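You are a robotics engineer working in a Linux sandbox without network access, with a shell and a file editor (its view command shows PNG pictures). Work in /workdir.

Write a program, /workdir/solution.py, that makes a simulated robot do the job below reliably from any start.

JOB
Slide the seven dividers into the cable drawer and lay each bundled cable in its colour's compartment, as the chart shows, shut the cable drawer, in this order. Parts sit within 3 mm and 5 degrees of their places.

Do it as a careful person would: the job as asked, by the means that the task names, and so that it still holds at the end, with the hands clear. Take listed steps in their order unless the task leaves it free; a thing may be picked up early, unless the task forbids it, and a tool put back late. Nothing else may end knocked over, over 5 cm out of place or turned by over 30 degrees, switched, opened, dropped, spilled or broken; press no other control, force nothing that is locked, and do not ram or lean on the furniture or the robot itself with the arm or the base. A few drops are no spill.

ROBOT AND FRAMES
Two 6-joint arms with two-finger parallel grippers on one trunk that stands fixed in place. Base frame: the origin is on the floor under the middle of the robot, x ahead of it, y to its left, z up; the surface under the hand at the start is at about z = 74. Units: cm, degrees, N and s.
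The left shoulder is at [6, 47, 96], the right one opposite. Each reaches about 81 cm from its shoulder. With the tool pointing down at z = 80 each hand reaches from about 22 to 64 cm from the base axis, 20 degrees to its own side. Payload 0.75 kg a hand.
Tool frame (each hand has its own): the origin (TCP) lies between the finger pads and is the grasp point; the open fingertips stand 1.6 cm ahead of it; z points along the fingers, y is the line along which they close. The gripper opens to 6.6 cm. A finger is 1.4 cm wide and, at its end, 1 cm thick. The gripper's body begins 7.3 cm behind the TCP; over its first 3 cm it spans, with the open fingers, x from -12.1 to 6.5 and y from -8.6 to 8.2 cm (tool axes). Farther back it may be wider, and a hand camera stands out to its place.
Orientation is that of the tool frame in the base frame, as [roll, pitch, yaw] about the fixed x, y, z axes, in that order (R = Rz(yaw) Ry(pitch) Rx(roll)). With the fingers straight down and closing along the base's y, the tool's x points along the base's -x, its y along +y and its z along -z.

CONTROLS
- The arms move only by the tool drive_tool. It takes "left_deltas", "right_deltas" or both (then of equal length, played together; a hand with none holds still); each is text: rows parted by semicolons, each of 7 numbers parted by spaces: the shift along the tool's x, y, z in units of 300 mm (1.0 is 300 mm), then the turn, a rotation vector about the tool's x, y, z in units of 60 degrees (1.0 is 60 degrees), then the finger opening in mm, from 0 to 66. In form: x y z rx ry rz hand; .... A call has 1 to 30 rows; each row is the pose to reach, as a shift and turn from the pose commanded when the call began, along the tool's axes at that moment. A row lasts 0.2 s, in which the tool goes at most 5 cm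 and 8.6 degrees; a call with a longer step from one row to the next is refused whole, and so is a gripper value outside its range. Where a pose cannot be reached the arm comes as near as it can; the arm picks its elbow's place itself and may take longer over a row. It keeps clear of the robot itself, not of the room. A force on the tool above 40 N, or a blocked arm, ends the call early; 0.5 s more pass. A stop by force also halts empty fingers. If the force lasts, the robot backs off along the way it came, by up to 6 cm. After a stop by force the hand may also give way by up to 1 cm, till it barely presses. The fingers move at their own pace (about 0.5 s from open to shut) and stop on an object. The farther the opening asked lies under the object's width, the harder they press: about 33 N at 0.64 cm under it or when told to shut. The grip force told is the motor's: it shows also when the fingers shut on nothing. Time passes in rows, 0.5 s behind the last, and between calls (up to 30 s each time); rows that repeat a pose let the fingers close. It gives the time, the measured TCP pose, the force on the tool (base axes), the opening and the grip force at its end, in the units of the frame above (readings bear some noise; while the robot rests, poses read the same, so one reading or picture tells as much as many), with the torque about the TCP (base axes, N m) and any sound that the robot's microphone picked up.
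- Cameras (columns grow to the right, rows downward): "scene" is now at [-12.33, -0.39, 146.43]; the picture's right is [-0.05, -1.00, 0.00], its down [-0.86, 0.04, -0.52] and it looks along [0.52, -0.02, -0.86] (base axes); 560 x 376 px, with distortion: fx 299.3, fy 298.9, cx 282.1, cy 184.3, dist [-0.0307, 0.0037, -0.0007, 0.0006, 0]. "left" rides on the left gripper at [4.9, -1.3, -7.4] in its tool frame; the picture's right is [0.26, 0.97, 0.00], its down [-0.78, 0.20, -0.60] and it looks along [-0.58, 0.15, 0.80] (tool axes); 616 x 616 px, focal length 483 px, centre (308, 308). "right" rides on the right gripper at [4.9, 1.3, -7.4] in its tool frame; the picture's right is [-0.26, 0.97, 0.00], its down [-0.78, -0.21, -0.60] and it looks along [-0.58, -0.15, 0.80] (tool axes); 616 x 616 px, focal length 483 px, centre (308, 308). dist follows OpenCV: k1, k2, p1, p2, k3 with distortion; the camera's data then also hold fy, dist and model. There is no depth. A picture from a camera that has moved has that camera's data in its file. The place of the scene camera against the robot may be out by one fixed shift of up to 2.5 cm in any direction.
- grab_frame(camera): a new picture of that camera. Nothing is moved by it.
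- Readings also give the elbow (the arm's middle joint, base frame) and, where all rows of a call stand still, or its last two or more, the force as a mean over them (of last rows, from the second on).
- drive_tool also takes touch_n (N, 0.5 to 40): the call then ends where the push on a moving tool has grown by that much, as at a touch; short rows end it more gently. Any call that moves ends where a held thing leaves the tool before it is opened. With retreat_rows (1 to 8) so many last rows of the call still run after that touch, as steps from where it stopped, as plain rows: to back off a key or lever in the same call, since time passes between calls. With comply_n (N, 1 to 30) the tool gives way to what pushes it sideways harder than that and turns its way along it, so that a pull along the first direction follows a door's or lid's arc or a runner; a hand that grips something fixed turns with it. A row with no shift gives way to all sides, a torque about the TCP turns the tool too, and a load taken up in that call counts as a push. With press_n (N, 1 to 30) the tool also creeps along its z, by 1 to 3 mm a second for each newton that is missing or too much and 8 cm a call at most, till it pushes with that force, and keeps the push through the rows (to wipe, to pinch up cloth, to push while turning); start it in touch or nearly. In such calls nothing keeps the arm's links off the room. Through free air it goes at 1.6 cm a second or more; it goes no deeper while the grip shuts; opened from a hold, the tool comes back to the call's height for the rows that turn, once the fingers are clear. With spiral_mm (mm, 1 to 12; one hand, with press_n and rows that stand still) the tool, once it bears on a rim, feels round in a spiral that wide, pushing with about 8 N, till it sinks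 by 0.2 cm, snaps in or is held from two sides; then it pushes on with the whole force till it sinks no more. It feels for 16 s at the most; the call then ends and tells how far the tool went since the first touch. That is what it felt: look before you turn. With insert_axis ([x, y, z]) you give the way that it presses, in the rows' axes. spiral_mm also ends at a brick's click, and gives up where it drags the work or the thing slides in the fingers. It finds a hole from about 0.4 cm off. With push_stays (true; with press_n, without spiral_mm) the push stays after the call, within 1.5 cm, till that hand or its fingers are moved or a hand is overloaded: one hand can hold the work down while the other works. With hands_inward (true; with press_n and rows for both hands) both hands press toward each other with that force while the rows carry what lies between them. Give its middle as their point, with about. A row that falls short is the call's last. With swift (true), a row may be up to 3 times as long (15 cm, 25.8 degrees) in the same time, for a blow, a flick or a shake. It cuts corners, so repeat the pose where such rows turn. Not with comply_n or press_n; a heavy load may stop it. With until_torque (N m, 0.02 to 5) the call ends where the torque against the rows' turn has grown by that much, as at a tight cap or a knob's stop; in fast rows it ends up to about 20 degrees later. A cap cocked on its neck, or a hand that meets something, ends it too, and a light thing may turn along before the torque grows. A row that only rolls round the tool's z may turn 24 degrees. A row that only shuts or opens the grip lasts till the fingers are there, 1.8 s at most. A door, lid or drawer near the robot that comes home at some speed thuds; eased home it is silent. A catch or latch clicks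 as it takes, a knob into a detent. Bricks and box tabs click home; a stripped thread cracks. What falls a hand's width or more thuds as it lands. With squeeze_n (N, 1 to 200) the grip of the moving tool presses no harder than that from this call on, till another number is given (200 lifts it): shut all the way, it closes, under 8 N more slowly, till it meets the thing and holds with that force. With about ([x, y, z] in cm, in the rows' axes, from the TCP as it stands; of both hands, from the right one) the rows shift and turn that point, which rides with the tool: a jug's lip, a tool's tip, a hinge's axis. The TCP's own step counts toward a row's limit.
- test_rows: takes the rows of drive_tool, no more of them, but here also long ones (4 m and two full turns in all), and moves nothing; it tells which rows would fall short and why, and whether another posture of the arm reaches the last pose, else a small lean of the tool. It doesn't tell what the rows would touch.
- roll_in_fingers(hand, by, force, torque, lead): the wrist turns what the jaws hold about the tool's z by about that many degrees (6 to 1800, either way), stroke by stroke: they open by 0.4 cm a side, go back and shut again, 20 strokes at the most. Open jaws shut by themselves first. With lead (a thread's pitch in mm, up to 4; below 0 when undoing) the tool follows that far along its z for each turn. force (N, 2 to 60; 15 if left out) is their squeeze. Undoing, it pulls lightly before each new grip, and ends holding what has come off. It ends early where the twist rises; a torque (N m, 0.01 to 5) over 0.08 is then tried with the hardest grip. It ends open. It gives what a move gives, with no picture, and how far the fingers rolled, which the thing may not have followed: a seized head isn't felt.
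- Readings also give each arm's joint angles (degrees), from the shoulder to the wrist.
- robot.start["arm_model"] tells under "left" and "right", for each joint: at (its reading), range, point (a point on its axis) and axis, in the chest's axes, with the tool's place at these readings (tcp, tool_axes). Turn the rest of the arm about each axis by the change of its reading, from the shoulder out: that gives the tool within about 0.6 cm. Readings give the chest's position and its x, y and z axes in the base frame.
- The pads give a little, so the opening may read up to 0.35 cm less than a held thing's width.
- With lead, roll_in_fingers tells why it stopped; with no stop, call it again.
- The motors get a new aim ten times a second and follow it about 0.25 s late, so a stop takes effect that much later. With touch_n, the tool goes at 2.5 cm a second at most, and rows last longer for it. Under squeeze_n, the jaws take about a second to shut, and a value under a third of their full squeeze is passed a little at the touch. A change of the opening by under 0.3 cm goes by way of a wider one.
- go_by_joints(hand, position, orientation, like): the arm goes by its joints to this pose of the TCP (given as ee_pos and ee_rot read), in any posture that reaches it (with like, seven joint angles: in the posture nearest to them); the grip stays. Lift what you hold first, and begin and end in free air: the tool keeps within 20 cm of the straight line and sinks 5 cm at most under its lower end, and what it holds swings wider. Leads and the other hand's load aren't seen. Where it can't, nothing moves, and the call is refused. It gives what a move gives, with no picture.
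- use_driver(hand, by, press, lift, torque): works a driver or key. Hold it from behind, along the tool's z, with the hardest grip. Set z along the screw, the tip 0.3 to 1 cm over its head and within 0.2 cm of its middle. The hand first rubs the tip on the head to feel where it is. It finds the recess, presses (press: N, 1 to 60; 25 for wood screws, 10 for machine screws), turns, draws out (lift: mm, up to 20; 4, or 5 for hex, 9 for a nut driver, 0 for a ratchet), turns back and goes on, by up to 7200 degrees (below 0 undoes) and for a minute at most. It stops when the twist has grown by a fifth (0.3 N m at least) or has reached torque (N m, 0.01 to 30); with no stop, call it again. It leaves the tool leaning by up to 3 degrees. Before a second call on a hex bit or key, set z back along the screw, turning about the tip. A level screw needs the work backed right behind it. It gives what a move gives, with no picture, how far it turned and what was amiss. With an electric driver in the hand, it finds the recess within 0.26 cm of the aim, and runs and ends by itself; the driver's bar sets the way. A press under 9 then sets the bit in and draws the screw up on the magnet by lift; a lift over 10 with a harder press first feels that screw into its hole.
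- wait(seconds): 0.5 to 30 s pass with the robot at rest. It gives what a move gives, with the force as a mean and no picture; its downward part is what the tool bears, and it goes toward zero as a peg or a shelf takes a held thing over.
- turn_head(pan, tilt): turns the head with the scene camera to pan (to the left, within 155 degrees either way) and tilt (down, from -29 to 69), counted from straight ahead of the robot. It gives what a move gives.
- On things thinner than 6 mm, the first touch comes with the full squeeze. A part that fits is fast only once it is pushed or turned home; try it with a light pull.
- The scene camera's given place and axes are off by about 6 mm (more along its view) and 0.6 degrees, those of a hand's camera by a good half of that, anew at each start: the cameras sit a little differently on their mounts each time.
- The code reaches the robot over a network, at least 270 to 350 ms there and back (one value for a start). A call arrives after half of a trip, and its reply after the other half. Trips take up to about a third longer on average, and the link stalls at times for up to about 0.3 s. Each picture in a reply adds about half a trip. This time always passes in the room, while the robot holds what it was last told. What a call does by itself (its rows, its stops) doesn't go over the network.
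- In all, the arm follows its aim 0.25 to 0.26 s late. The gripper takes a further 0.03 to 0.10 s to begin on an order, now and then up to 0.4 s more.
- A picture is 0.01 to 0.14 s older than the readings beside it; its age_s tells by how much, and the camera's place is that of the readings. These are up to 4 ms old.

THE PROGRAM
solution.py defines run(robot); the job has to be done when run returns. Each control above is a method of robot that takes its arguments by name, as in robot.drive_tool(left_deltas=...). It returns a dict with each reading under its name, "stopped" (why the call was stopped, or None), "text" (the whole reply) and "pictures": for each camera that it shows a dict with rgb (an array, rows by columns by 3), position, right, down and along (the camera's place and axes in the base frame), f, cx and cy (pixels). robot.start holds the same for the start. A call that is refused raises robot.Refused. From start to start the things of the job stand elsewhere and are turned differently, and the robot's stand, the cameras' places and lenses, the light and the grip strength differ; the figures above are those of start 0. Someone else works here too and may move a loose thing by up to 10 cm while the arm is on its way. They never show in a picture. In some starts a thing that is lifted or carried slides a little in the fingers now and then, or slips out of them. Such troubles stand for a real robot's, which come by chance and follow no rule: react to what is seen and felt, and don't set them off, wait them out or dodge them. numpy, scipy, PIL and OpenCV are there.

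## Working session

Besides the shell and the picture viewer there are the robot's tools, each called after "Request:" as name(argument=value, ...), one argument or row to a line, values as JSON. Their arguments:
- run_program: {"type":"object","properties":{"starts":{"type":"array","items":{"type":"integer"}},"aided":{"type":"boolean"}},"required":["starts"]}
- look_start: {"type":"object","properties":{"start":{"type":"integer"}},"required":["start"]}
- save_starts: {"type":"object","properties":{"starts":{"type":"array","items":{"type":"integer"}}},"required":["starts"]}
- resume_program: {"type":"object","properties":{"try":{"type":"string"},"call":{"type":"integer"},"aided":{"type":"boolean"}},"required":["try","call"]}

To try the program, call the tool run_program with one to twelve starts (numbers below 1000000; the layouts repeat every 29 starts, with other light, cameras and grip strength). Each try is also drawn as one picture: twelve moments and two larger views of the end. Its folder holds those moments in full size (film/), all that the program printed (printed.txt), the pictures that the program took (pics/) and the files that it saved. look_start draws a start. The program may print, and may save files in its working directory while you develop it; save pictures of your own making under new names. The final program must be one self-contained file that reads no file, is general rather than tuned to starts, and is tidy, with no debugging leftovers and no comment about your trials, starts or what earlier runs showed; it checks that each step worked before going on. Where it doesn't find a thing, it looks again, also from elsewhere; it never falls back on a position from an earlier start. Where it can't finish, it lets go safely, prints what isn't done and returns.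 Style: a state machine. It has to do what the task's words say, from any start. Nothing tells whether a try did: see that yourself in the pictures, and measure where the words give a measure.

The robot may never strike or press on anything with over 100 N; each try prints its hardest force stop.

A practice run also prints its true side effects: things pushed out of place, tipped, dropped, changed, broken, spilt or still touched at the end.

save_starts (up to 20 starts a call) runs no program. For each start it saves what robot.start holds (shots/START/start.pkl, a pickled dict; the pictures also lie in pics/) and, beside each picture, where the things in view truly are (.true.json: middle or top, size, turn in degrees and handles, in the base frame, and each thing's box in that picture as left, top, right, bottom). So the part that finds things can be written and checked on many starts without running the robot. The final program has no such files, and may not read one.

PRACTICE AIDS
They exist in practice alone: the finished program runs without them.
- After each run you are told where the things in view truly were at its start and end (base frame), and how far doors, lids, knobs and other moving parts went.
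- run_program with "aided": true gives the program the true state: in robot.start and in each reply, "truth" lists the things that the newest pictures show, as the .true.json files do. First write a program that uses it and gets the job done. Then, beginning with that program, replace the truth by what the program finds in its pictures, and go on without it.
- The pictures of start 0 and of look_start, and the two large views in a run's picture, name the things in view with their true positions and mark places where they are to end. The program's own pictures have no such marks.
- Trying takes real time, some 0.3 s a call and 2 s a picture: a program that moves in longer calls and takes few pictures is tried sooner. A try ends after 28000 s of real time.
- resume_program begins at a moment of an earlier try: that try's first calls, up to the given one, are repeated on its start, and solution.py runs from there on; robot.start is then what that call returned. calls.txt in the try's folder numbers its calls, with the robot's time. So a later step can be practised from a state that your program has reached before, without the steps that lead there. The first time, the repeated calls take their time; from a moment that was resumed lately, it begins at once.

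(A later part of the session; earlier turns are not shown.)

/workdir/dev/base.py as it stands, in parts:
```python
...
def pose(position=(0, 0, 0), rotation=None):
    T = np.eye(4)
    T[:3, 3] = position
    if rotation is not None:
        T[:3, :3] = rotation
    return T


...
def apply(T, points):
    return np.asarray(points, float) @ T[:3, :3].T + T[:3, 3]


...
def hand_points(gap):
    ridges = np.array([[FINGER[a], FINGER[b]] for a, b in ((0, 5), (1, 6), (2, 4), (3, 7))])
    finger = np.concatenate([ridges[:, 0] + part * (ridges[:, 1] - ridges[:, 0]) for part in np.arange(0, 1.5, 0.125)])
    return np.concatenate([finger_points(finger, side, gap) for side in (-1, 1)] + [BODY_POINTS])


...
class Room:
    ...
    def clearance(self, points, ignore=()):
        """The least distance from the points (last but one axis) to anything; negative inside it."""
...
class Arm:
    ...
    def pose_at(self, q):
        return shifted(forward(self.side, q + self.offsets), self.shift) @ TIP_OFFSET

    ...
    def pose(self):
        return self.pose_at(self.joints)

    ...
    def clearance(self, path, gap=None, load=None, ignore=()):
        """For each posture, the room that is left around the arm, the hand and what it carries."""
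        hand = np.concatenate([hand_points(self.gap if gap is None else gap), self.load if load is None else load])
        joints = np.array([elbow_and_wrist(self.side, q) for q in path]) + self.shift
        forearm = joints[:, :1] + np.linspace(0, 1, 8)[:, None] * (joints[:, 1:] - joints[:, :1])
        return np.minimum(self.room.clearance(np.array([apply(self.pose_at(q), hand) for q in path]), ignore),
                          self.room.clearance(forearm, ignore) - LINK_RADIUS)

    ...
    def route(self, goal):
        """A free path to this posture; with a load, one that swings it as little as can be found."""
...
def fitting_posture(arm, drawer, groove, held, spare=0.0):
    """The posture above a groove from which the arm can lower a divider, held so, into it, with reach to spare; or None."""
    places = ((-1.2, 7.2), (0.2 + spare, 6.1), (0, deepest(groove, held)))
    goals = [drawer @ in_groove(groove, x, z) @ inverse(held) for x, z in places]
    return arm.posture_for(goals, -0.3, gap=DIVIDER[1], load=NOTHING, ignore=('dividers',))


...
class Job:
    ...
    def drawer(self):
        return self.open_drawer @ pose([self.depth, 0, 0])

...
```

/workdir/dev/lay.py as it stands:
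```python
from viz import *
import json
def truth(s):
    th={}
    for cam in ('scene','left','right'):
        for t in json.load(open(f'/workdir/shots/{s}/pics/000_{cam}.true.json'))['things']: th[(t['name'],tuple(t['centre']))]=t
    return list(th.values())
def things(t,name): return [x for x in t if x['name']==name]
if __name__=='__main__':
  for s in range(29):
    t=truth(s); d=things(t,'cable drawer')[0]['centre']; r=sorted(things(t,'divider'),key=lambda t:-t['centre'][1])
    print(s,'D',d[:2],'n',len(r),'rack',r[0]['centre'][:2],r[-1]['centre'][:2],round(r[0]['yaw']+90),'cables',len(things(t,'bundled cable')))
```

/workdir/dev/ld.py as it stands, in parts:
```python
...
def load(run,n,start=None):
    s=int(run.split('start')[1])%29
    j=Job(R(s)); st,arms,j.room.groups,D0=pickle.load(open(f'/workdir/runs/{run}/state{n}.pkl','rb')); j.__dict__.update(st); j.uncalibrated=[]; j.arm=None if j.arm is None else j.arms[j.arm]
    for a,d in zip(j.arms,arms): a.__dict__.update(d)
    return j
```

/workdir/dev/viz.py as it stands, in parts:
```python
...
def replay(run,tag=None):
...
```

```bash
cd /workdir && cat src/c_z_room.py src/f_z_colour.py src/f_zz_scene.py; cat dev/spy.py dev/viz.py dev/ld.py dev/x_cab.py dev/t_v.py
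```

```text
# ------------------------------------------------------------------ keeping clear

HAND_BODY = [box(-3.5, 3.5, -8.6, 8.6, -13, -8.9), box(3, 6.5, -3.5, 3.5, -13, -8.9),
             box(-12.1, -3, -3.5, 3.5, -16, -9.5), box(-3.5, 3.5, -3.5, 3.5, -24, -13)]
LINK_RADIUS = 4.0
TABLE = box(-100, 200, -200, 200, 0, TABLE_Z)
STAND = [box(-40, 17.9, -70, 70, 0, 83)] + [box(-2, 13, y - 7, y + 7, 0, z + 2) for _, y, z in SHOULDERS.values()]


def box_points(solid, spacing):
    """Points along the edges of a box."""
    axes = [np.linspace(low, high, 2 + int((high - low) / spacing)) for low, high in solid.T]
    points = np.stack(np.meshgrid(*axes), -1).reshape(-1, 3)
    return points[((points == solid[0]) | (points == solid[1])).sum(1) >= 2]


def hand_points(gap):
    ridges = np.array([[FINGER[a], FINGER[b]] for a, b in ((0, 5), (1, 6), (2, 4), (3, 7))])
    finger = np.concatenate([ridges[:, 0] + part * (ridges[:, 1] - ridges[:, 0]) for part in np.arange(0, 1.5, 0.125)])
    return np.concatenate([finger_points(finger, side, gap) for side in (-1, 1)] + [BODY_POINTS])


def hand_solids(gap):
    return HAND_BODY + [box(-0.5 - 0.37 * back, 0.5 + 0.24 * back, side * gap / 2, side * (gap / 2 + 0.25 + 0.42 * back),
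                            -back, 1.5 - back) for side in (-1, 1) for back in np.arange(1.5, 9.1, 1.5)]


BODY_POINTS = np.concatenate([box_points(solid, 2.5) for solid in HAND_BODY])


class Room:
    """What the arms keep clear of: named groups of boxes."""

    def __init__(self):
        self.groups = {}

    def put(self, name, T, boxes):
        self.groups[name] = [(inverse(T @ pose(solid.mean(0))), (solid[1] - solid[0]) / 2) for solid in boxes]

    def remove(self, name):
        self.groups.pop(name, None)

    def clearance(self, points, ignore=()):
        """The least distance from the points (last but one axis) to anything; negative inside it."""
        least = np.full(points.shape[:-2], 20.0)
        low, high = points.reshape(-1, 3).min(0), points.reshape(-1, 3).max(0)
        for frame, half in (solid for name, group in self.groups.items() if name not in ignore for solid in group):
            if (np.abs(apply(frame, (low + high) / 2)) - half - np.abs(frame[:3, :3]) @ (high - low) / 2).max() < 8:
                beyond = np.abs(apply(frame, points)) - half
                distance = np.sqrt(np.square(np.maximum(beyond, 0)).sum(-1)) + np.minimum(beyond.max(-1), 0)
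                least = np.minimum(least, distance.min(-1))
        return least

    def way_out(self, outline, ignore):
        """The shifts that lift a thing clear, if need be from under the drawer's handle or front; or None."""
        needed = min(0.6, self.clearance(outline, ignore) - 0.35)
        for back, low, drift in itertools.product(range(0, 13, 2), (1.4, 0.2), (1, 0)):
            way = np.array([[0, 0, 0], [0, 0, low], [-back, 0, low], [-back - drift, 0, 4.6], [-back - drift, 0, 8]])
            swept = np.linspace(way[:-1], way[1:], 8).reshape(-1, 1, 3)
            if self.clearance(outline + swept, ignore).min() > needed:
                return way[1:-1]
        return None


# ------------------------------------------------------------------ seeing things by their colour

# Log brightness, red over green and blue over green, each against the table top.
TONES = {'table': [(0, 0, 0), (-0.6, 0, 0)], 'lining': [(-0.7, 0.49, -0.49)], 'wood': [(-0.4, 0.15, -0.23)],
         'case': [(-1.7, 0.55, -0.25), (-1.4, 0.3, -0.05), (-1.6, 1.0, -0.3)],
         'neutral': [(0.2, -0.05, 0.09), (-0.6, -0.06, 0.14), (-1.15, -0.01, 0.03), (-1.6, 0.08, 0.04)],
         'blue': [(-0.4, -0.33, 0.36)], 'green': [(-0.45, -0.4, -0.19)], 'yellow': [(-0.3, 0.07, -0.6)],
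         'pink': [(-0.2, 0.32, 0.24)], 'red': [(-0.5, 0.6, 0.02), (-1.0, 1.0, 0.02)]}
NEUTRALS = {'white': 0.11, 'grey': -0.25, 'black': -1.12}
USUAL_TABLE = np.array([5.1, 0.05, -0.16])
CABLE = np.array([10.2, 3.0, 2.3])
CABLE_OUTLINE = [box(-5.0, 5.0, -0.8, 0.8, -0.3, 0.3)] + [box(s * 1.5, s * 4.2, -1.3, 1.3, -0.5, 0.5) for s in (-1, 1)]


def tones_of(rgb):
    shades = np.log(rgb + 6)
    return np.stack([shades.mean(-1), shades[..., 0] - shades[..., 1], shades[..., 2] - shades[..., 1]], -1)


def kinds_of(tones):
    """For each of these tones, given against the table's, the index of the nearest kind of surface."""
    return np.argmin([np.square((tones[..., None, :] - known) * [0.15, 1, 1]).sum(-1).min(-1) for known in TONES.values()], axis=0)


class Plan:
    """A picture laid out on the xy plane of a frame, with the kind of surface that shows in each cell."""

    def __init__(self, picture, frame, half_x, half_y, step, hiding=()):
        self.frame, self.step, self.eye = frame, step, apply(inverse(frame), picture.camera[:3, 3])
        self.cells = np.stack(np.meshgrid(span(half_x, step), span(half_y, step), [0.0]), -1)[:, :, 0]
        pixels = picture.project(apply(frame, self.cells))
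        self.known = picture.shows(pixels)
        for T, solids in hiding:
            self.known &= ~self.shadow(T, solids)
        self.rgb = sample(picture.rgb, pixels)
        tones, table = tones_of(self.rgb), USUAL_TABLE
        for tolerance in (0.12, 0.06):
            bare = self.known & (np.abs(tones - table) < [1, tolerance, tolerance]).all(-1)
            table = np.median(tones[bare], axis=0) if bare.sum() > 0.2 * self.known.sum() > 0 else table
        self.table_tone, self.tones, self.kinds = table, tones - table, kinds_of(tones - table)

    def mask(self, kind):
        return self.known & (self.kinds == list(TONES).index(kind))

    def shadow(self, T, solids, reach=None):
        """The cells that these boxes cover as seen from the camera; with a reach, only so many round the origin."""
        shape = self.known.shape if reach is None else (2 * reach + 1,) * 2
        covered = np.zeros(shape, np.uint8)
        for solid in solids:
            rays = apply(inverse(self.frame) @ T, box_points(solid, 1000)) - self.eye
            points = self.eye + rays * self.eye[2] / np.maximum(-rays[:, 2:], 0.05 * self.eye[2])
            corners = (points[:, :2] / self.step + (np.array(shape[::-1]) - 1) / 2) * 16
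            cv2.fillConvexPoly(covered, cv2.convexHull(corners.round().astype(np.int32)), 1, shift=4)
        return covered > 0

    def keep_to_table(self):
        """Leave out all that lies off the table.  Returns the table's outline in the world."""
        _, parts, sizes, _ = cv2.connectedComponentsWithStats(self.mask('table').astype(np.uint8), connectivity=4)
        hull = cv2.convexHull(cv2.findNonZero((parts == 1 + sizes[1:, -1].argmax()).astype(np.uint8)))
        self.known &= cv2.fillConvexPoly(np.zeros(parts.shape, np.uint8), hull, 1) > 0
        return apply(self.frame, self.cells[hull[:, 0, 1], hull[:, 0, 0]])[:, :2].astype(np.float32)

    def drop_bulky(self, kind):
        """Leave out patches of this kind that are too wide for a cable."""
        inner = cv2.distanceTransform(self.mask(kind).astype(np.uint8), cv2.DIST_L2, 3) * self.step
        apart = cv2.distanceTransform((inner < 2.7).astype(np.uint8), cv2.DIST_L2, 3) * self.step
        self.kinds[apart < 5] = -1

    def match(self, kind, solids, angles):
        """The pose on the plane at which these boxes best cover the cells of this kind, and its score."""
        mask, known = self.mask(kind).astype(np.float32), self.known.astype(np.float32)
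        reach = int((np.abs(solids).max() * 1.4 + 3) / self.step)
        best = (None, -np.inf)
        for angle in angles:
            T = pose(rotation=turn('z', angle))
            inside = self.shadow(self.frame @ T, solids, reach)
            distance = cv2.distanceTransform((~inside).astype(np.uint8), cv2.DIST_L2, 3) * self.step
            scores = correlate(mask - 0.3 * known, inside) / 0.7 - correlate(mask, np.abs(distance - 1) < 0.6)
            if scores.max() > best[1]:
                best = (self.frame @ shifted(T, self.cells.reshape(-1, 3)[scores.argmax()]), scores.max())
        return best


def correlate(image, kernel):
    return cv2.filter2D(image, -1, (kernel / kernel.sum()).astype(np.float32), borderType=cv2.BORDER_CONSTANT)


def flat(length, width):
    return [box(-length / 2, length / 2, -width / 2, width / 2, 0, 0)]


def cable_kind(colour):
    return 'neutral' if colour in NEUTRALS else colour


def fit_cable(picture, guess, colour, reach=2.5, swing=24, hiding=()):
    """The pose of a cable that lies near the guess, in the same plane, and how well it shows."""
    plan = Plan(picture, guess, CABLE[0] / 2 + reach + 1, CABLE[1] / 2 + reach + 3, 0.1, hiding)
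    plan.drop_bulky(cable_kind(colour))
    rough = plan.match(cable_kind(colour), CABLE_OUTLINE, span(swing, 6))[0]
    return plan.match(cable_kind(colour), CABLE_OUTLINE, heading((inverse(guess) @ rough)[:3, 0]) + span(4, 1))


def find_cables(plan, colours):
    """The poses of those of these cables that show in a plan, by colour."""
    found, neutrals = {}, []
    names = [colour for colour in colours if colour in NEUTRALS]
    plan.drop_bulky('neutral')
    for colour in [*colours, *names[:1]]:
        T, score = plan.match(cable_kind(colour), flat(9.6, 2.1), range(0, 180, 6))
        log('  cable', colour, T[:2, 3], round(heading(T[:3, 0])), round(score, 2))  #dbg
        if score < 0.35:
            continue
        inside, near, around = (plan.shadow(T, flat(9 + rim, 1.4 + rim)) for rim in (0, 3, 6))
        plan.kinds[near] = -1
        if colour in NEUTRALS:
            light = [plan.tones[around & plan.mask(kind), 0] - TONES[kind][0][0] for kind in ('table', 'lining')]
            neutrals.append((T, np.median(plan.tones[inside, 0]) - np.median(np.concatenate(light + [[0]])), score))
        else:
            found[colour] = T
    if neutrals:
        poses, shades, scores = zip(*neutrals)
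        log('  neutrals', np.array(shades), np.array(scores))  #dbg
        misfits = np.abs(np.subtract.outer(shades, [NEUTRALS[name] for name in names]))
        pairs = zip(*linear_sum_assignment(np.minimum(misfits, 0.5) - 0.5 * np.array(scores)[:, None]))
        found.update({names[k]: poses[i] for i, k in pairs if misfits[i, k] < 0.3})
    return found


# ------------------------------------------------------------------ the view from the head

RACK_PITCH, RACK_Z = 3.1, 76.6
RACK_BLOCK = box(-3.6, 3.6, -11.1, 11.1, TABLE_Z - RACK_Z, 75.8 - RACK_Z)


def locate_drawer(picture):
    """The open drawer's pose and the camera's pose that agrees with the drawer's known height; or None."""
    plan = Plan(picture, pose([55, 0, FLOOR_Z + WALL_TOP]), 25, 65, 0.4)
    rough, score = plan.match('lining', flat(13.5, 48), [0])
    if score < 0.2:
        return None
    edges = [([x, -PANEL_Y, z], [x, PANEL_Y, z]) for x, z in ((PANEL_X, PANEL_FOOT), (-HALF_INSIDE, PANEL_TOP))]
    edges += [([x, -SIDE_IN, z], [x, SIDE_IN, z]) for x, z in ((BACK_OUT, WALL_TOP), (BLOCK_X, 0))]
    for s in (-1, 1):
        edges.append(([-HALF_INSIDE, s * SIDE_OUT, WALL_TOP], [BLOCK_X, s * SIDE_OUT, WALL_TOP]))
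        edges.append(([PANEL_X, s * PANEL_Y, PANEL_FOOT], [PANEL_X, s * PANEL_Y, PANEL_TOP]))
    edges = np.concatenate([edges, LABEL_RIMS])
    guess = inverse(picture.camera) @ shifted(rough, [0.5, 0, -WALL_TOP])
    poses = guess @ pose_grid(span(3, 0.3), span(1.5, 0.3), [0], [0], [0], span(3, 1))
    seed = poses[outline_scores(picture, poses, edges, reach=1.2).argmax()]
    fit = Fit(picture, seed, edges, [], [3, 3, 2, 0.4, 0.05, 1], (3, 2, 1.5, 1.5), guess, spacing=0.2)
    drawer = level(picture.camera @ fit.T, FLOOR_Z)
    log('  drawer', score, (picture.camera @ fit.T)[:3, 3], fit.count, fit.share)  #dbg
    return (drawer, drawer @ inverse(fit.T)) if fit.share > 0.5 else None


def depth_of(picture, open_drawer):
    """How far the drawer is pushed in, from where the pale table ends under its dark front."""
    plan = Plan(picture, open_drawer @ pose([PANEL_X + TRAVEL / 2, 0, PANEL_FOOT]), TRAVEL / 2 + 3, SIDE_IN, 0.1)
    dark = (plan.mask('case') | plan.mask('lining')).mean(0)
    rise = np.convolve(dark, np.repeat([1, -1], 15) / 15, 'valid')
    depth = plan.cells[0, 15 + rise.argmax(), 0] + TRAVEL / 2 - 0.2
    log('  depth', depth, rise.max())  #dbg
    return depth if rise.max() > 0.3 else None


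def read_chart(picture, drawer):
    """The compartments' colours from left to right, as the chart on the cabinet draws them; or None."""
    plan = Plan(picture, drawer @ pose([CABINET_X + 8, 0, 21], turn('y', -70) @ turn('z', -90)), 26, 14, 0.2)
    paper = np.percentile(plan.rgb.reshape(-1, 3), 85, axis=0)
    drawn = (plan.rgb[..., 0] / paper[0] > 1.12 * plan.rgb[..., 1] / paper[1]) & plan.known
    boxes = cv2.connectedComponentsWithStats(drawn.astype(np.uint8))[2][1:]
    if not len(boxes):
        return None
    left, top, width, height, _ = boxes[boxes[:, -1].argmax()]
    bands = [[(left + width * (0.5 + 0.1185 * (k - 3.5)), top + height / 2 + rise) for rise in (-2, 0, 2)] for k in range(8)]
    misfits = np.linalg.norm(sample(plan.rgb, bands).mean(1)[:, None] / paper - LABEL_COLOURS, axis=2)
    cells, colours = linear_sum_assignment(misfits)
    log('  chart', width, height, misfits[cells, colours])  #dbg
    return tuple(COLOURS[k] for k in colours) if misfits[cells, colours].mean() < 0.25 else None


def in_slot(slot):
    """A divider's pose in the rack's frame."""
    return pose([0, (3 - slot) * RACK_PITCH, 0])


def rack_solids(slots):
    return [RACK_BLOCK] + [DIVIDER_BOX + in_slot(slot)[:3, 3] for slot in slots]


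def fit_rack(picture, guess, slots, swing, hiding):
    """The rack's pose, with dividers in these slots, from its outline near the guess; and how well it fits."""
    for reach, step, angles in ((26, 0.4, span(swing, 4)), (19, 0.2, span(3, 1))):
        guess, score = Plan(picture, guess, reach, reach, step, hiding).match('wood', rack_solids(slots), angles)
    return guess, score


def locate_rack(picture, slots, hiding):
    """The pose of the rack, which has dividers in these slots; or None."""
    plan = Plan(picture, pose([45, 0, RACK_Z]), 25, 70, 0.6, hiding)
    plan.keep_to_table()
    rough = plan.match('wood', rack_solids(slots), span(60, 10))[0]
    rack, score = fit_rack(picture, rough, slots, 16, hiding)
    log('  rack', rack[:2, 3], heading(rack[:3, 0]), score)  #dbg
    return rack if score > 0.45 else None


import pickle, time
np.set_printoptions(precision=2,suppress=True,linewidth=190)
OUT=open('log.txt','w'); LOG=[]
def log(*a): print(*a,file=OUT,flush=True)
class Spy:
    def __init__(s,r): s.r=r; s.start=r.start; s.Refused=r.Refused; s.truth=r.start.get('truth'); s.D0=(things(s.truth or [],'cable drawer') or [{'centre':None}])[0]['centre']; s.n=0; s.t=0; s.grabs=0
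    def __getattr__(s,k):
        def f(**kw):
            o=getattr(s.r,k)(**kw); s.n+=1; s.t=o.get('time',s.t)
            if k=='grab_frame': s.truth=o.get('truth'); s.pic=o['pictures'][kw['camera']]; s.pic['index']=s.grabs; s.pic['truth']=s.truth; s.grabs+=1
            elif o.get('stopped') or 'reach' in o['text'] or 'ound' in o['text']: log('   !!',s.n,k,o['text'][o['text'].find('head pan'):][25:400].replace('\n',' '))
            return o
        return f
def things(t,name): return [x for x in (t if isinstance(t,list) else t['things']) if x['name']==name]
def eul(T): return Rotation.from_matrix(T[:3,:3]).as_euler('xyz',degrees=True)
def true_divider(arm,k):
    r=arm.robot
    if not r.truth or r.D0 is None: return None
    p=np.array([r.D0[0]+1.8,r.D0[1]+groove_y(k),FLOOR_Z+2]); c=things(r.truth,'divider')
    if not c: return None
    t=min(c,key=lambda x:np.linalg.norm(x['centre']-p)); return np.r_[t['centre']-p,t['yaw']%180-90,t['foot_top_z'][1]-t['foot_top_z'][0]-4]
DUMP=open('dump.pkl','wb')
class Ref:
    pass
def slim(x):
    if isinstance(x,list) and x and isinstance(x[0],Picture): return ('PICS',[slim(p) for p in x])
    if isinstance(x,Picture): return ('PIC',dict({k:v for k,v in x.__dict__.items() if k not in('rgb','free')},free=np.packbits(x.free),shape=x.free.shape))
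    if isinstance(x,np.ndarray) and x.ndim==3 and len(x)>200: return ('GRID',next((k for k,v in globals().items() if v is x),None))
    return x
def dump(tag,*a,**k): pickle.dump((tag,[slim(x) for x in a],{n:slim(x) for n,x in k.items()}),DUMP); DUMP.flush()
def dumped(name):
    f=globals()[name]
    def g(*a,**k): dump(name,*a,**k); return f(*a,**k)
    globals()[name]=g
for n_ in ('fit_divider','fit_drawer','fit_cable','fit_rack','track_drawer','find_stray_divider'):
    if n_ in globals(): dumped(n_)
_init=Picture.__init__
def _init2(s,d): _init(s,d); s.index=d.get('index'); s.truth=d.get('truth')
Picture.__init__=_init2
def true_offset(arm,G):
    c=things(arm.robot.truth or [],'divider')
    if not c: return None
    t=min(c,key=lambda x:np.linalg.norm(x['centre']-G[:3,3])); return np.r_[apply(inverse(G),t['centre']),wrap(t['yaw']+90-heading(G[:3,0]),180)]

JOB=[]
def to_true(): 
    j=JOB[0]; d=j.robot.D0; return pose([d[0]+1.8,d[1],FLOOR_Z])@inverse(j.open_drawer)
def true_cable(arm,G,colour):
    c=things(arm.robot.truth or [],'bundled cable')
    if not c or arm.robot.D0 is None: return None
    G=to_true()@G; t=min(c,key=lambda x:np.linalg.norm(x['centre']-G[:3,3])); return np.r_[apply(inverse(G),t['centre']),wrap(t['yaw']-heading(G[:3,0]),180),t['foot_top_z'][1]-t['foot_top_z'][0]]
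def true_laid(arm,colour): return true_cable(arm,JOB[0].compartment(colour),colour)
_to=true_offset
def true_offset(arm,G): return None if arm.robot.D0 is None else _to(arm,to_true()@G)
def true_stray(arm,G):
    c=things(arm.robot.truth or [],'divider')
    if not c or arm.robot.D0 is None: return None
    G=to_true()@G; t=min(c,key=lambda x:np.linalg.norm(x['centre']-G[:3,3])); return np.array(t['centre']),t['centre']-G[:3,3],t['yaw'],t['tilt'],t['foot_top_z']
def save_state(job):
    st={k:(job.arms.index(v) if isinstance(v,Arm) else v) for k,v in job.__dict__.items() if k not in('robot','room','arms','uncalibrated','gentle_grips')}
    pickle.dump((st,[{k:v for k,v in a.__dict__.items() if k not in('robot','room')} for a in job.arms],job.room.groups,job.robot.D0),open(f'state{job.robot.n}.pkl','wb'))
def load_state(job,blob):
    st,arms,job.room.groups,job.robot.D0=pickle.loads(blob); job.__dict__.update(st); job.uncalibrated=[]; job.arm=None if job.arm is None else job.arms[job.arm]
    for a,d in zip(job.arms,arms): a.__dict__.update(d)
def dev_setup(job): pass
def dev_run(job):
    import traceback
    JOB.append(job); dev_setup(job)
    try: job.run()
    except Exception: log(traceback.format_exc()); print(traceback.format_exc()[-400:])
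from base import *
def draw(p,T,edges,solids=(),o=None,col=(0,255,0),gain=None):
    if o is None:
        o=p.rgb*(gain or min(2.5,200/np.percentile(p.rgb,90))); o[~p.free]=o[~p.free]*.8+[0,0,50]; o=np.clip(o,0,255).astype(np.uint8)
    P,_=edge_points(edges,.25); c=apply(T,P); P=P[(c[:,2]>2)&unhidden(inverse(T)[:3,3],P,[(np.eye(4),solids)])]; uv=p.pixels(apply(T,P)); uv=uv[p.shows(uv,1)]
    for u,v in uv.round().astype(int): o[v,u]=col
    return o
def sheet(ims,cols,out='dev/v.png',scale=1):
    ims=list(ims)
    while len(ims)%cols: ims.append(ims[0]*0)
    m=np.vstack([np.hstack(ims[i:i+cols]) for i in range(0,len(ims),cols)])
    if scale!=1: m=cv2.resize(m,None,fx=scale,fy=scale,interpolation=cv2.INTER_AREA if scale<1 else cv2.INTER_NEAREST)
    cv2.imwrite(out,m[...,::-1])
def hand_read(last,side): return pose(last[side+'_ee_pos'],turn('xyz',last[side+'_ee_rot']))@pose([0,0,1.6])
def q_read(last,side): return np.array(last[side+'_joint angles'])[[0,1,3,4,5,6]]*JOINT_SIGNS[side]
np.set_printoptions(precision=2,suppress=True,linewidth=170)
import pickle, glob, json, base
from PIL import Image
def load_pic(png):
    d=json.load(open(png[:-4]+'.json')); d['rgb']=np.array(Image.open(png).convert('RGB')); return Picture(d)
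def replay(run,tag=None):
    files=sorted((f for f in glob.glob(f'/workdir/runs/{run}/pics/*.png') if '/000_' not in f),key=lambda f:int(f.split('/')[-1].split('_')[0])); f=open(f'/workdir/runs/{run}/dump.pkl','rb')
    def fat(x):
        if isinstance(x,tuple) and len(x)==2 and isinstance(x[0],str):
            if x[0]=='PICS': return [fat(p) for p in x[1]]
            if x[0]=='GRID': return getattr(base,x[1]) if x[1] else None
            if x[0]=='PIC':
                d=dict(x[1]); p=load_pic(files[d['index']]); sh=d.pop('shape'); d['free']=np.unpackbits(d['free'])[:sh[0]*sh[1]].reshape(sh).astype(bool); p.__dict__.update(d); p.file=files[d['index']]; return p
        return x
    while True:
        try: t,a,k=pickle.load(f)
        except EOFError: return
        if tag is None or t==tag: yield t,[fat(x) for x in a],{n:fat(x) for n,x in k.items()}
PAL=dict(table=(200,190,160),lining=(200,100,30),wood=(140,110,60),case=(70,20,10),neutral=(255,255,255),blue=(0,80,255),green=(0,200,0),yellow=(255,255,0),pink=(255,120,220),red=(255,0,0))
def kinds(plan):
    o=np.array([PAL[k] for k in TONES],np.uint8)[plan.kinds]; o[~plan.known]=0; return o.transpose(1,0,2)[::-1,::-1].copy()
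from fake import *
def load(run,n,start=None):
    s=int(run.split('start')[1])%29
    j=Job(R(s)); st,arms,j.room.groups,D0=pickle.load(open(f'/workdir/runs/{run}/state{n}.pkl','rb')); j.__dict__.update(st); j.uncalibrated=[]; j.arm=None if j.arm is None else j.arms[j.arm]
    for a,d in zip(j.arms,arms): a.__dict__.update(d)
    return j
_choose=Job.choose
def choose(self):
    if len(self.filled)<7:
        self.filled=list(range(7)); self.room.put('full rack',self.rack,rack_solids(range(7))); self.slots=[]
    return _choose(self)
Job.choose=choose
MOST_SETBACKS=4
import sys; sys.path.insert(0,'/workdir/dev')
from viz import *
def files(run): return sorted((f for f in glob.glob(f'/workdir/runs/{run}/pics/*.png') if '/000_' not in f),key=lambda f:int(f.split('/')[-1].split('_')[0]))
def calls(run): return [int(l.split()[0].strip(':.')) for l in open(f'/workdir/runs/{run}/calls.txt') if 'grab_frame' in l]
ims=[]
for a in sys.argv[3:]:
    run,ns=a.split(':'); F=files(run); C=calls(run)
    for n in ns.split(','):
        i=min(range(len(C)),key=lambda i:abs(C[i]-int(n))); im=np.array(Image.open(F[i]).convert('RGB')); o=np.zeros((616,616,3),np.uint8); o[:im.shape[0],:im.shape[1]]=im
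        cv2.putText(o,f'{run[4:]} {C[i]}',(5,605),0,.8,(0,255,0),2); ims.append(o)
sheet(ims,int(sys.argv[1]),'/workdir/dev/v.png',float(sys.argv[2]))
```

```bash
cd /workdir && ls runs | tail -8; grep -n -E "felt|slid|reopen|make_room|SETBACK" runs/026_start9/log.txt | cut -c1-200 | head -60; grep -n -E "CABLE|SETBACK" runs/026_start13/log.txt runs/026_start1/log.txt runs/026_start24/log.txt | cut -c1-200
```

```text
025_start0
025_start13
025_start24
025_start8
026_start1
026_start13
026_start24
026_start9
32:SETBACK carry_divider the right hand lost what it held 39
69:SETBACK fit_divider the drawer is not fully open 77
85:reopen 82 212.4
86:  felt 0.1 -0.3722745070901316 [12.6 10.7 -6.1]
87:  felt 0.45 -0.2831213859391664 [ 9.8  6.3 -6.1]
88:  slid 0.0 short 0.2831213859391664 F [ 9.8  6.3 -6.1]
91:SETBACK reopen the drawer is not fully open 90
107:reopen 95 246.3
108:  felt 0.1 -0.2855411291703456 [ 9.8  9.3 -7.1]
109:  felt 0.45 -0.09835586832525584 [11.4 10.1 -4.7]
110:  felt 0.8 0.1395615302106902 [10.5  7.2 -5.1]
111:  slid 0.0 short -0.1395615302106902 F [10.5  7.2 -5.1]
114:SETBACK reopen the drawer is not fully open 104
130:reopen 109 281.6
131:  felt 0.1 0.019397979236278725 [10.6  9.5 -5. ]
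132:  felt 0.45 0.16210930786654973 [10.5  9.7 -5.4]
133:  felt 0.8 0.2606874268845947 [13.   9.9 -5.2]
134:  felt 1.15 0.4836301794511216 [10.8  9.1 -4. ]
135:  slid 0.0 short -0.4836301794511216 F [10.8  9.1 -4. ]
506:make_room 470 1050.9
507:  slid 8.0 short 1.0668462666260845 F [-10.1  -5.6   5.3]
519:reopen 488 1100.4
520:  felt 0.1 -0.9095649007795675 [10.4  5.8 -3. ]
521:  slid 0.0 short 0.9095649007795675 F [10.4  5.8 -3. ]
524:SETBACK reopen the drawer is not fully open 496
528:  File "solution.py", line 2142, in reopen
542:    log('SETBACK', state.__name__, trouble, self.robot.n); save_state(self)  #dbg
runs/026_start13/log.txt:276:SETBACK fit_divider the divider does not enter its groove 232
runs/026_start13/log.txt:444:SETBACK take_divider no divider is where it was expected 358
runs/026_start13/log.txt:558:SETBACK fit_divider the divider does not enter its groove 436
runs/026_start13/log.txt:643:  CABLE white left [-0.2  0.3  1. ] 0.09 true [-0.6   0.1  -0.05 -1.    2.3 ]
runs/026_start13/log.txt:644:SETBACK check_cable the white cable does not lie in its compartment 496
runs/026_start13/log.txt:659:    log('SETBACK', state.__name__, trouble, self.robot.n); save_state(self)  #dbg
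runs/026_start1/log.txt:277:SETBACK lay_cable the right arm cannot get there 259
runs/026_start1/log.txt:298:    log('SETBACK', state.__name__, trouble, self.robot.n); save_state(self)  #dbg
runs/026_start24/log.txt:305:SETBACK fit_divider the left arm was stopped 297
runs/026_start24/log.txt:388:  CABLE white left [-0.1 -0.1  0. ] 0.7 true None
runs/026_start24/log.txt:393:SETBACK take_cable the left arm cannot get there 376
runs/026_start24/log.txt:414:    log('SETBACK', state.__name__, trouble, self.robot.n); save_state(self)  #dbg
```

```bash
cd /workdir && sed -n 20,140p runs/026_start9/log.txt | cut -c1-210; sed -n 500,526p runs/026_start9/log.txt | cut -c1-200
```

```text
  calibrated 6 [0.04 0.05 0.02 0.06 0.11 0.06] [ 0.52 -0.19 -0.08 -0.06  0.8  -3.5 ] [-0.95  1.16 -0.19]
  calibrated 6 [0.04 0.05 0.02 0.06 0.11 0.06] [ 0.52 -0.19 -0.08 -0.06  0.8  -3.5 ] [-0.95  1.16 -0.19]
choose 29 70.1
take_divider 29 70.1
  rack 0 [0. 0. 3.] 0.61 true [ 0.06  0.06  0.   -0.67]
  take 33 [ 0.07  0.01 -0.1  -0.2   0.55 -0.4 ] 370 0.91 true [-0.01  0.05  0.1  -0.27]
   hand [-0.13 -0.    0.06  0.05 -0.36 -0.08]
   gap 0.28 0.4 True
lift_divider 36 92.7
carry_divider 37 94.9
     held [-0.1   0.04 -0.21  0.58 -0.89 -0.05] 168 0.98
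   !! 39 drive_tool .0] stopped in row 5 (right hand): the held thing left the tool; the commanded pose is now the measured one
SETBACK carry_divider the right hand lost what it held 39
recover 39 98.2
survey 43 105.2
  depth 1.3999999999999997 0.7846261355695318
  rack [ 36.39 -39.1 ] -8.999999999999998 0.72089744
  cable white [28.6  0. ] 162 0.92
  cable grey [ 31.9 -23.1] 18 0.81
  cable black [49.9 30.9] 48 0.59
  cable blue [ 34.3 -12.6] 108 0.73
  cable green [27.1 13.8] 108 0.85
  cable yellow [39.1 15.6] 162 0.62
  cable pink [38.5 -0.6] 114 0.85
  cable red [30.4 45.3] 144 0.76
  cable white [46.6  1.5] 84 0.03
  neutrals [ 0.13 -0.28 -1.1 ] [0.92 0.81 0.59]
choose 46 113.1
find_stray 46 113.1
     guess [ 39.65 -27.96  76.94] [-104.35    6.29  144.21] 0.86 49.9 34734
  STRAY 52 [ 39.65 -27.96  76.94] [-104.35    6.29  144.21] true (array([ 41. , -29.3,  76.8]), array([ 0.03, -0.02, -0.14]), 36.0, 107, [75.3, 78.3])
take_stray 52 133.3
  stray grip right [  -3.      0.     -0.     -9.66  107.22 -138.09] 3.9743874486954542 [ 0.   0.   1.4  0.   0.   1.4 -1.   0.   4.6]
   hand [ 0.19  0.06  0.65 -0.28 -0.04 -0.  ] [-6.9 -3.1 13.4]
   gap 3.75 3.9743874486954542 False
lift_divider 57 153.8
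carry_divider 58 156.2
     held [ 0.48  0.05 -0.11 -0.61  0.9   0.24] 324 0.93
hand_over 59 156.2
  pass right [32.75  0.   86.  ] [-30. -20. -30.] [ 52.15  28.86 122.92 -14.58 -45.87 -97.7 ]
     held [-0.22  0.01 -0.04 -1.37 -0.14  0.23] 322 0.9
  take 65 [-0.54  0.17  0.07 -1.36  0.17 -0.16] 432 0.91 true [  0.24   0.02   0.12 -11.25]
  take 67 [0.01 0.1  0.03 0.72 0.28 0.13] 336 0.88 true [  0.19  -0.04   0.01 -11.21]
   hand [-0.08 -0.06  0.11 -0.05 -0.19 -0.15]
   gap 0.28 0.4 False
carry_divider 74 197.7
     held [-0.09  0.02  0.23  0.13 -0.31 -0.58] 153 0.99
fit_divider 76 202.3
  track [-0.2  -0.17 -0.   -0.15 -0.2  -0.  ] 186 0.83
SETBACK fit_divider the drawer is not fully open 77
recover 77 202.3
survey 79 206.2
  depth 1.3999999999999997 0.8069881201956673
  rack [ 36.36 -39.27] -8.0 0.8664528
  cable white [28.6  0. ] 162 0.92
  cable grey [ 32.2 -23.1] 12 0.91
  cable black [49.9 30.9] 48 0.56
  cable blue [ 34.3 -12.6] 108 0.73
  cable green [27.1 13.8] 108 0.84
  cable yellow [39.1 15.6] 162 0.65
  cable pink [38.5 -0.6] 114 0.84
  cable red [30.4 45.3] 144 0.78
  cable white [73.   2.7] 66 0.0
  neutrals [ 0.14 -0.25 -1.1 ] [0.92 0.91 0.56]
choose 82 212.4
reopen 82 212.4
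  felt 0.1 -0.3722745070901316 [12.6 10.7 -6.1]
  felt 0.45 -0.2831213859391664 [ 9.8  6.3 -6.1]
  slid 0.0 short 0.2831213859391664 F [ 9.8  6.3 -6.1]
  track [ 0.22  0.15  0.11 -0.12  0.22  0.03] 76 0.35
  track [ 1.04  0.05  0.04 -0.04 -0.03 -0.01] 234 1.0
SETBACK reopen the drawer is not fully open 90
recover 90 236.5
survey 92 240.6
  depth 1.1999999999999995 0.7639412997903564
  rack [ 36.36 -39.27] -8.0 0.86690795
  cable white [ 32.2 -23.1] 12 0.93
  cable grey [28.6  0. ] 162 0.92
  cable black [49.9 30.9] 48 0.58
  cable blue [ 34.3 -12.6] 108 0.74
  cable green [27.1 13.8] 108 0.85
  cable yellow [39.1 15.6] 162 0.65
  cable pink [38.5 -0.6] 114 0.85
  cable red [30.4 45.3] 144 0.76
  cable white [ 48.1 -19.5] 90 0.0
  neutrals [-0.25  0.14 -1.11] [0.93 0.92 0.58]
choose 95 246.3
reopen 95 246.3
  felt 0.1 -0.2855411291703456 [ 9.8  9.3 -7.1]
  felt 0.45 -0.09835586832525584 [11.4 10.1 -4.7]
  felt 0.8 0.1395615302106902 [10.5  7.2 -5.1]
  slid 0.0 short -0.1395615302106902 F [10.5  7.2 -5.1]
  track [ 0.6   0.06  0.05 -0.03 -0.02  0.02] 228 1.0
  track [ 0.61  0.06  0.05 -0.04 -0.02  0.01] 228 1.0
SETBACK reopen the drawer is not fully open 104
recover 104 271.9
survey 106 275.8
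  depth 0.8 0.8539482879105521
  rack [ 36.36 -39.27] -8.0 0.86792713
  cable white [ 32.2 -23.1] 12 0.93
  cable grey [28.6  0. ] 162 0.92
  cable black [49.9 30.9] 48 0.55
  cable blue [ 34.3 -12.6] 108 0.74
  cable green [27.1 13.8] 108 0.85
  cable yellow [39.1 15.6] 162 0.64
  cable pink [38.5 -0.6] 114 0.85
  cable red [30.4 45.3] 144 0.77
  cable white [72.7 19.2] 36 0.0
  neutrals [-0.25  0.14 -1.1 ] [0.93 0.92 0.55]
choose 109 281.6
reopen 109 281.6
  felt 0.1 0.019397979236278725 [10.6  9.5 -5. ]
  felt 0.45 0.16210930786654973 [10.5  9.7 -5.4]
  felt 0.8 0.2606874268845947 [13.   9.9 -5.2]
  felt 1.15 0.4836301794511216 [10.8  9.1 -4. ]
  slid 0.0 short -0.4836301794511216 F [10.8  9.1 -4. ]
  track [ 0.42  0.04  0.04 -0.07 -0.02 -0.03] 218 1.0
choose 119 309.2
carry_divider 119 309.2
     held [ 0.05 -0.03 -0.12 -0.42  0.11  0.08] 151 0.98
fit_divider 122 319.9
   opened 2.55 2.55
check_cable 468 1049.0
  track [ 0.04  0.07  0.02 -0.   -0.06 -0.05] 184 0.9
  CABLE red right [ 0.3 -0.2  5. ] 0.66 true None
choose 470 1050.9
take_cable 470 1050.9
make_room 470 1050.9
  slid 8.0 short 1.0668462666260845 F [-10.1  -5.6   5.3]
choose 475 1070.4
take_cable 475 1070.4
  plan pink right [ 0.   -0.45] [ 0.26  0.   -0.97] 4.8 spot [32.75  0.  ]
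  sight pink 477 [ 0.  0. -4.] 0.59 true [-0.05  0.1  -0.05 -0.67  2.3 ]
   hand [ 0.01  0.03  0.01 -0.2   0.18  0.15]
   gap 1.94
lay_cable 481 1085.2
  drop [0.  0.  0.2]
   lowered [-0.15 -0.24 -0.22 -0.65  0.03  0.04] 1.93
   opened 2.59 2.63
choose 488 1100.4
reopen 488 1100.4
  felt 0.1 -0.9095649007795675 [10.4  5.8 -3. ]
  slid 0.0 short 0.9095649007795675 F [10.4  5.8 -3. ]
  track [-0.46  0.21  0.21 -0.09 -0.16 -0.01] 101 0.51
  track [ 1.23  0.06  0.02 -0.05 -0.07  0.02] 223 0.93
SETBACK reopen the drawer is not fully open 496
Traceback (most recent call last):
  File "solution.py", line 1588, in run
```

```bash
cd /workdir && sed -n 1,19p runs/026_start9/log.txt | cut -c1-160; sed -n 28,46p runs/026_start9/calls.txt | cut -c1-150; ls runs/026_start9 runs/026_start9/film; cat runs/026_start9/printed.txt | head -20; python3 dev/t_v.py 3 0.8 026_start9:3,30,33,38,45,50
```

```text
survey 0 0
  drawer 0.5682029 [53.75 -5.09 75.38] 1472 0.913151364764268
  depth 0.20000000000000034 0.8853948287910551
  chart 201 87 [0.13 0.12 0.13 0.14 0.21 0.13 0.15 0.16]
  rack [ 36.39 -39.07] -10.0 0.8486768
  cable white [28.6  0. ] 162 0.92
  cable grey [ 32.2 -23.1] 6 0.92
  cable black [49.9 30.9] 48 0.56
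  cable blue [ 34.3 -12.6] 108 0.74
  cable green [27.1 13.8] 108 0.85
  cable yellow [39.1 15.6] 162 0.66
  cable pink [38.5 -0.6] 114 0.86
  cable red [30.4 45.3] 144 0.75
  cable white [ 49.3 -28.5] 6 0.02
  neutrals [ 0.14 -0.25 -1.1 ] [0.92 0.92 0.56]
calibrate 4 9.0
  calibrated 6 [0.18 0.11 0.08 0.09 0.05 0.15] [ 0.59 -0.35  0.1  -2.28 -0.94 -0.92] [-1.73  1.53 -0.34]
  calibrated 6 [0.18 0.11 0.08 0.09 0.05 0.15] [ 0.59 -0.36  0.1  -2.29 -0.94 -0.92] [-1.73  1.53 -0.34]
calibrate 16 36.7
28 70.1 s drive_tool
29 70.4 s grab_frame
30 79.8 s drive_tool
31 80.0 s grab_frame
32 87.0 s drive_tool
33 87.3 s grab_frame
34 89.9 s drive_tool
35 91.1 s drive_tool
36 92.7 s drive_tool
37 94.9 s drive_tool
38 95.2 s grab_frame
39 98.2 s drive_tool
40 99.9 s wait
41 101.5 s drive_tool
42 103.8 s drive_tool
43 105.2 s drive_tool
44 111.8 s drive_tool
45 113.1 s turn_head
46 113.4 s grab_frame
runs/026_start9:
calls.txt
dump.pkl
film
film.png
log.txt
pics
printed.txt
solution.py
state104.pkl
state39.pkl
state496.pkl
state77.pkl
state90.pkl

runs/026_start9/film:
00_0s.png
01_48s.png
02_93s.png
03_133s.png
04_202s.png
05_276s.png
06_378s.png
07_522s.png
08_719s.png
09_848s.png
10_994s.png
11_1120s.png
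carry_divider: the right hand lost what it held
fit_divider: the drawer is not fully open
reopen: the drawer is not fully open
reopen: the drawer is not fully open
reopen: the drawer is not fully open
ct__.items() if k not in('robot','room')} for a in job.arms],job.room.groups,job.robot.D0),open(f'state{job.robot.n}.pkl','wb'))
    ~~~~~~~~~~~^^^^^^^^^^^^^^^^^^^^^^^^^^^^^^^^^^^^^^^^^^^^^^^^^^^^^^^^^^^^^^^^^^^^^^^^^^^^^^^^^^^^^^^^^^^^^^^^^^^^^^^^^^^^^^^^^^^^^^^^^^^^^^^^^^^^^^^^^^^^^^^^^^^^^^^^^^^^
_pickle.PicklingError: Can't pickle <class '<run_path>.Arm'>: import of module '<run_path>' failed
```

View /workdir/dev/v.png

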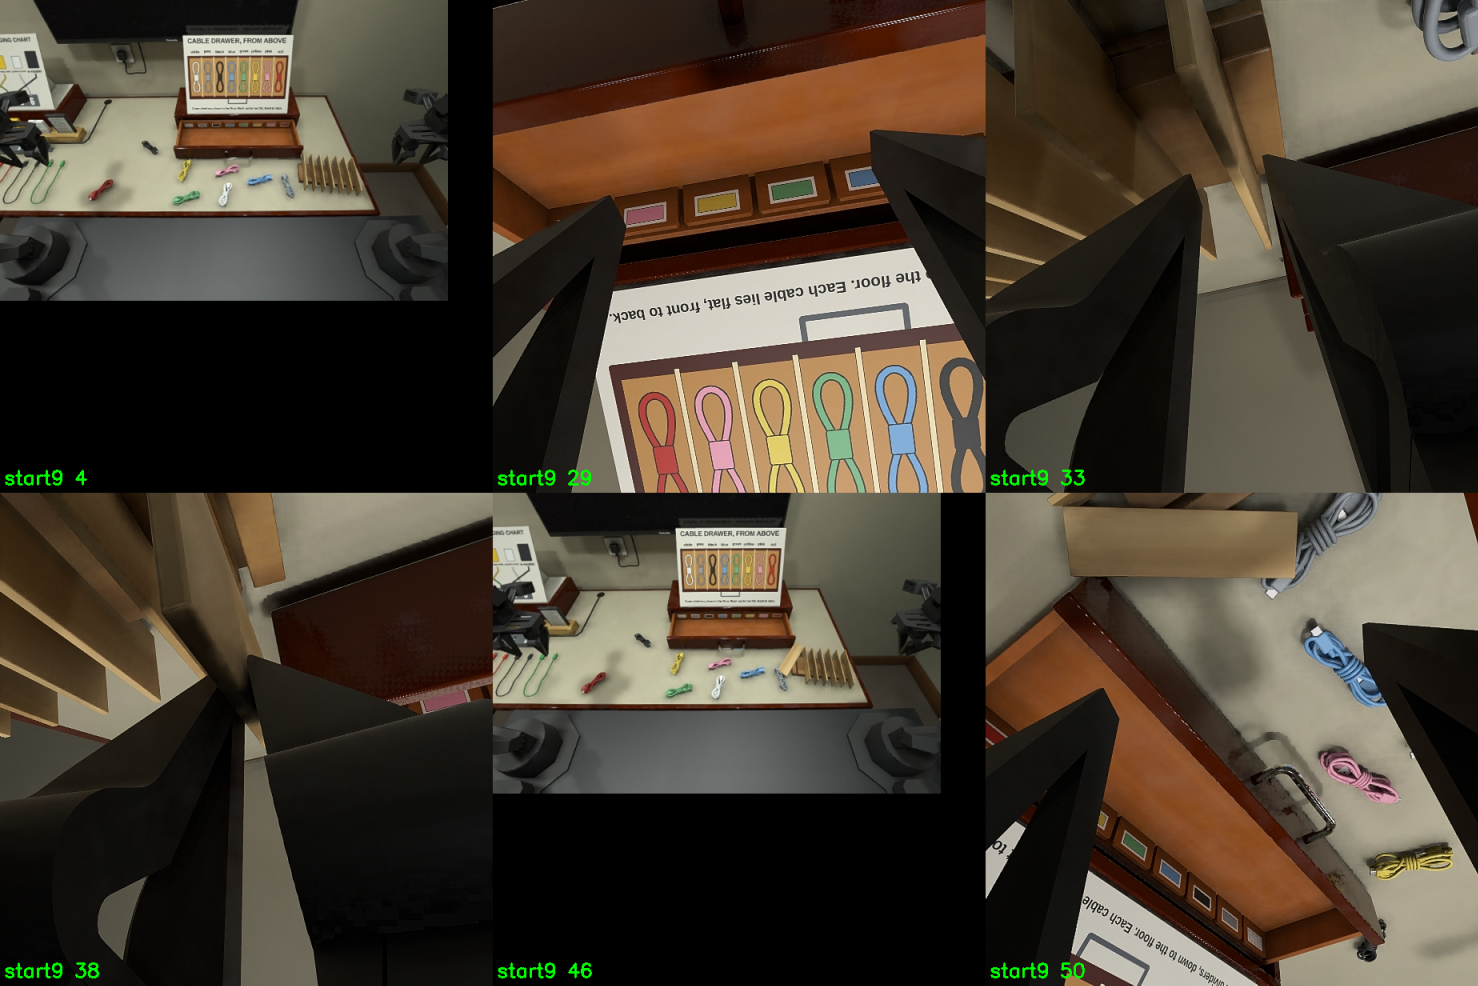

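```bash
cd /workdir && cat > dev/t_g.py <<'E'
from ld import *
import json
j=load('026_start9',39)
a=j.arms[1]
print(a.held is not None, a.gap)
F=[x for x in replay('026_start9','follow')]
print(len(F))
for i,(t,x,k) in enumerate(F[14:24]): print(i+14,x[0],len(x[1]),x[7])
E
cd dev && python3 t_g.py; cat fake.py; sed -n 39,40p ../runs/026_start9/calls.txt; ls ../runs/026_start9/pics | head -40
```

```text
True 0.02
303
14 right 8 True
15 right 9 True
16 right 25 True
17 right 5 True
18 right 1 True
19 right 6 True
20 right 6 True
21 right 27 True
22 right 15 True
23 right 20 True
from viz import *
from lay import truth,things
import pickle
base.log=lambda *a:0
base.dump=lambda *a,**k:0
class R:
    def __init__(s,n): s.start=pickle.load(open(f'/workdir/shots/{n}/start.pkl','rb'))
def world(s,dividers=True):
    t=truth(s); d=things(t,'cable drawer')[0]['centre']; D=pose([d[0]+1.8,d[1],FLOOR_Z]); r=things(t,'divider')
    room=Room(); room.put('table',np.eye(4),[TABLE]); room.put('stand',np.eye(4),STAND); room.put('drawer',D,drawer_shape()[1]+[HANDLE,CABINET,CHART])
    RK=pose(np.mean([x['centre'] for x in r],0),turn('z',r[0]['yaw']+90)); room.put('rack',RK,[RACK_BLOCK])
    if dividers: room.put('dividers',D,divider_solids(range(7)))
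    C=[pose([*c['centre'][:2],CABLE_Z],turn('z',c['yaw'])) for c in things(t,'bundled cable')]
    for i,c in enumerate(C): room.put(i,c,[CABLE_BOX])
    rb=R(s); return room,D,RK,C,[Arm(rb,x,room) for x in ('left','right')]
def fake_job(s):
    room,D,RK,C,arms=world(s); j=Job(R(s)); j.open_drawer=D; j.order=COLOURS; j.rack=RK if abs(heading(RK[:3,0]))<90 else RK@END_FOR_END; j.cables=dict(zip(COLOURS,C)); j.uncalibrated=[]
    j.table=np.float32([[D[0,3]-33,-100],[D[0,3]-33,100],[90,100],[90,-100]]); j.refresh_room(); return j
39 98.2 s drive_tool
40 99.9 s wait
000_left.json
000_left.png
000_right.json
000_right.png
000_scene.json
000_scene.png
005_scene.json
005_scene.png
008_left.json
008_left.png
010_left.json
010_left.png
013_left.json
013_left.png
015_left.json
015_left.png
018_left.json
018_left.png
020_left.json
020_left.png
024_right.json
024_right.png
027_right.json
027_right.png
029_right.json
029_right.png
032_right.json
032_right.png
034_right.json
034_right.png
037_right.json
037_right.png
040_right.json
040_right.png
043_right.json
043_right.png
049_right.json
049_right.png
060_scene.json
060_scene.png
```

```bash
cd /workdir && cat > dev/t_g.py <<'E'
from ld import *
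j=load('026_start9',39)
a=j.arms[1]
F=[x for x in replay('026_start9','follow')]
qs=a.joints.copy(); print('stop', qs, (a.pose@a.held)[:3,3], j.drawer[:3,3], a.force)
a.joints=F[20][1][3]; a.gap=0.28
print('start',a.joints,(a.pose@a.held)[:3,3])
for g in range(7):
    q=fitting_posture(a,j.drawer,g,a.held,0.2)
    if q is not None: break
print(g,q)
p=a.route(q)
names=list(j.room.groups)
for x in p[:10]:
    T=a.pose_at(x); L=apply(T,a.load); H=apply(T,hand_points(.28))
    only=lambda n:[m for m in names if m!=n]
    print(x,(T@a.held)[:3,3],'drawer',round(float(j.room.clearance(L,only('drawer'))),2),round(float(j.room.clearance(H,only('drawer'))),2),'rack',round(float(j.room.clearance(L,only('rack'))),2))
E
cd dev && python3 t_g.py
```

```text
stop [ 47.32  11.04 132.2   84.84 -24.17 -36.71] [ 41.57 -20.16  84.23] [53.75 -5.09 75.8 ] [ 6.5  5.5 -6.8]
start [ 47.38   1.6  130.64 108.42 -25.49 -62.41] [ 41.27 -20.47  89.76]
2 [ 54.84  51.93  52.05 -37.17  56.39  73.75]
[ 47.69   3.43 127.1  102.35 -22.08 -56.73] [ 42.55 -17.21  91.25] drawer 8.31 20.0 rack 20.0
[ 48.     5.27 123.57  96.29 -18.67 -51.06] [ 43.48 -14.03  92.67] drawer 20.0 20.0 rack 20.0
[ 48.31   7.1  120.04  90.22 -15.25 -45.39] [ 44.08 -10.97  93.97] drawer 20.0 20.0 rack 20.0
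[ 48.62   8.93 116.51  84.16 -11.84 -39.72] [44.4  -8.07 95.13] drawer 20.0 20.0 rack 20.0
[ 48.94  10.76 112.97  78.09  -8.43 -34.04] [44.47 -5.35 96.11] drawer 20.0 20.0 rack 20.0
[ 49.25  12.59 109.44  72.02  -5.02 -28.37] [44.36 -2.84 96.9 ] drawer 20.0 20.0 rack 20.0
[ 49.56  14.42 105.91  65.96  -1.61 -22.7 ] [44.1  -0.57 97.47] drawer 20.0 20.0 rack 20.0
[ 49.87  16.25 102.38  59.89   1.8  -17.02] [43.76  1.45 97.83] drawer 20.0 20.0 rack 20.0
[ 50.18  18.08  98.84  53.82   5.21 -11.35] [43.4   3.21 97.99] drawer 20.0 20.0 rack 20.0
[50.49 19.91 95.31 47.76  8.63 -5.68] [43.07  4.71 97.95] drawer 20.0 20.0 rack 20.0
```

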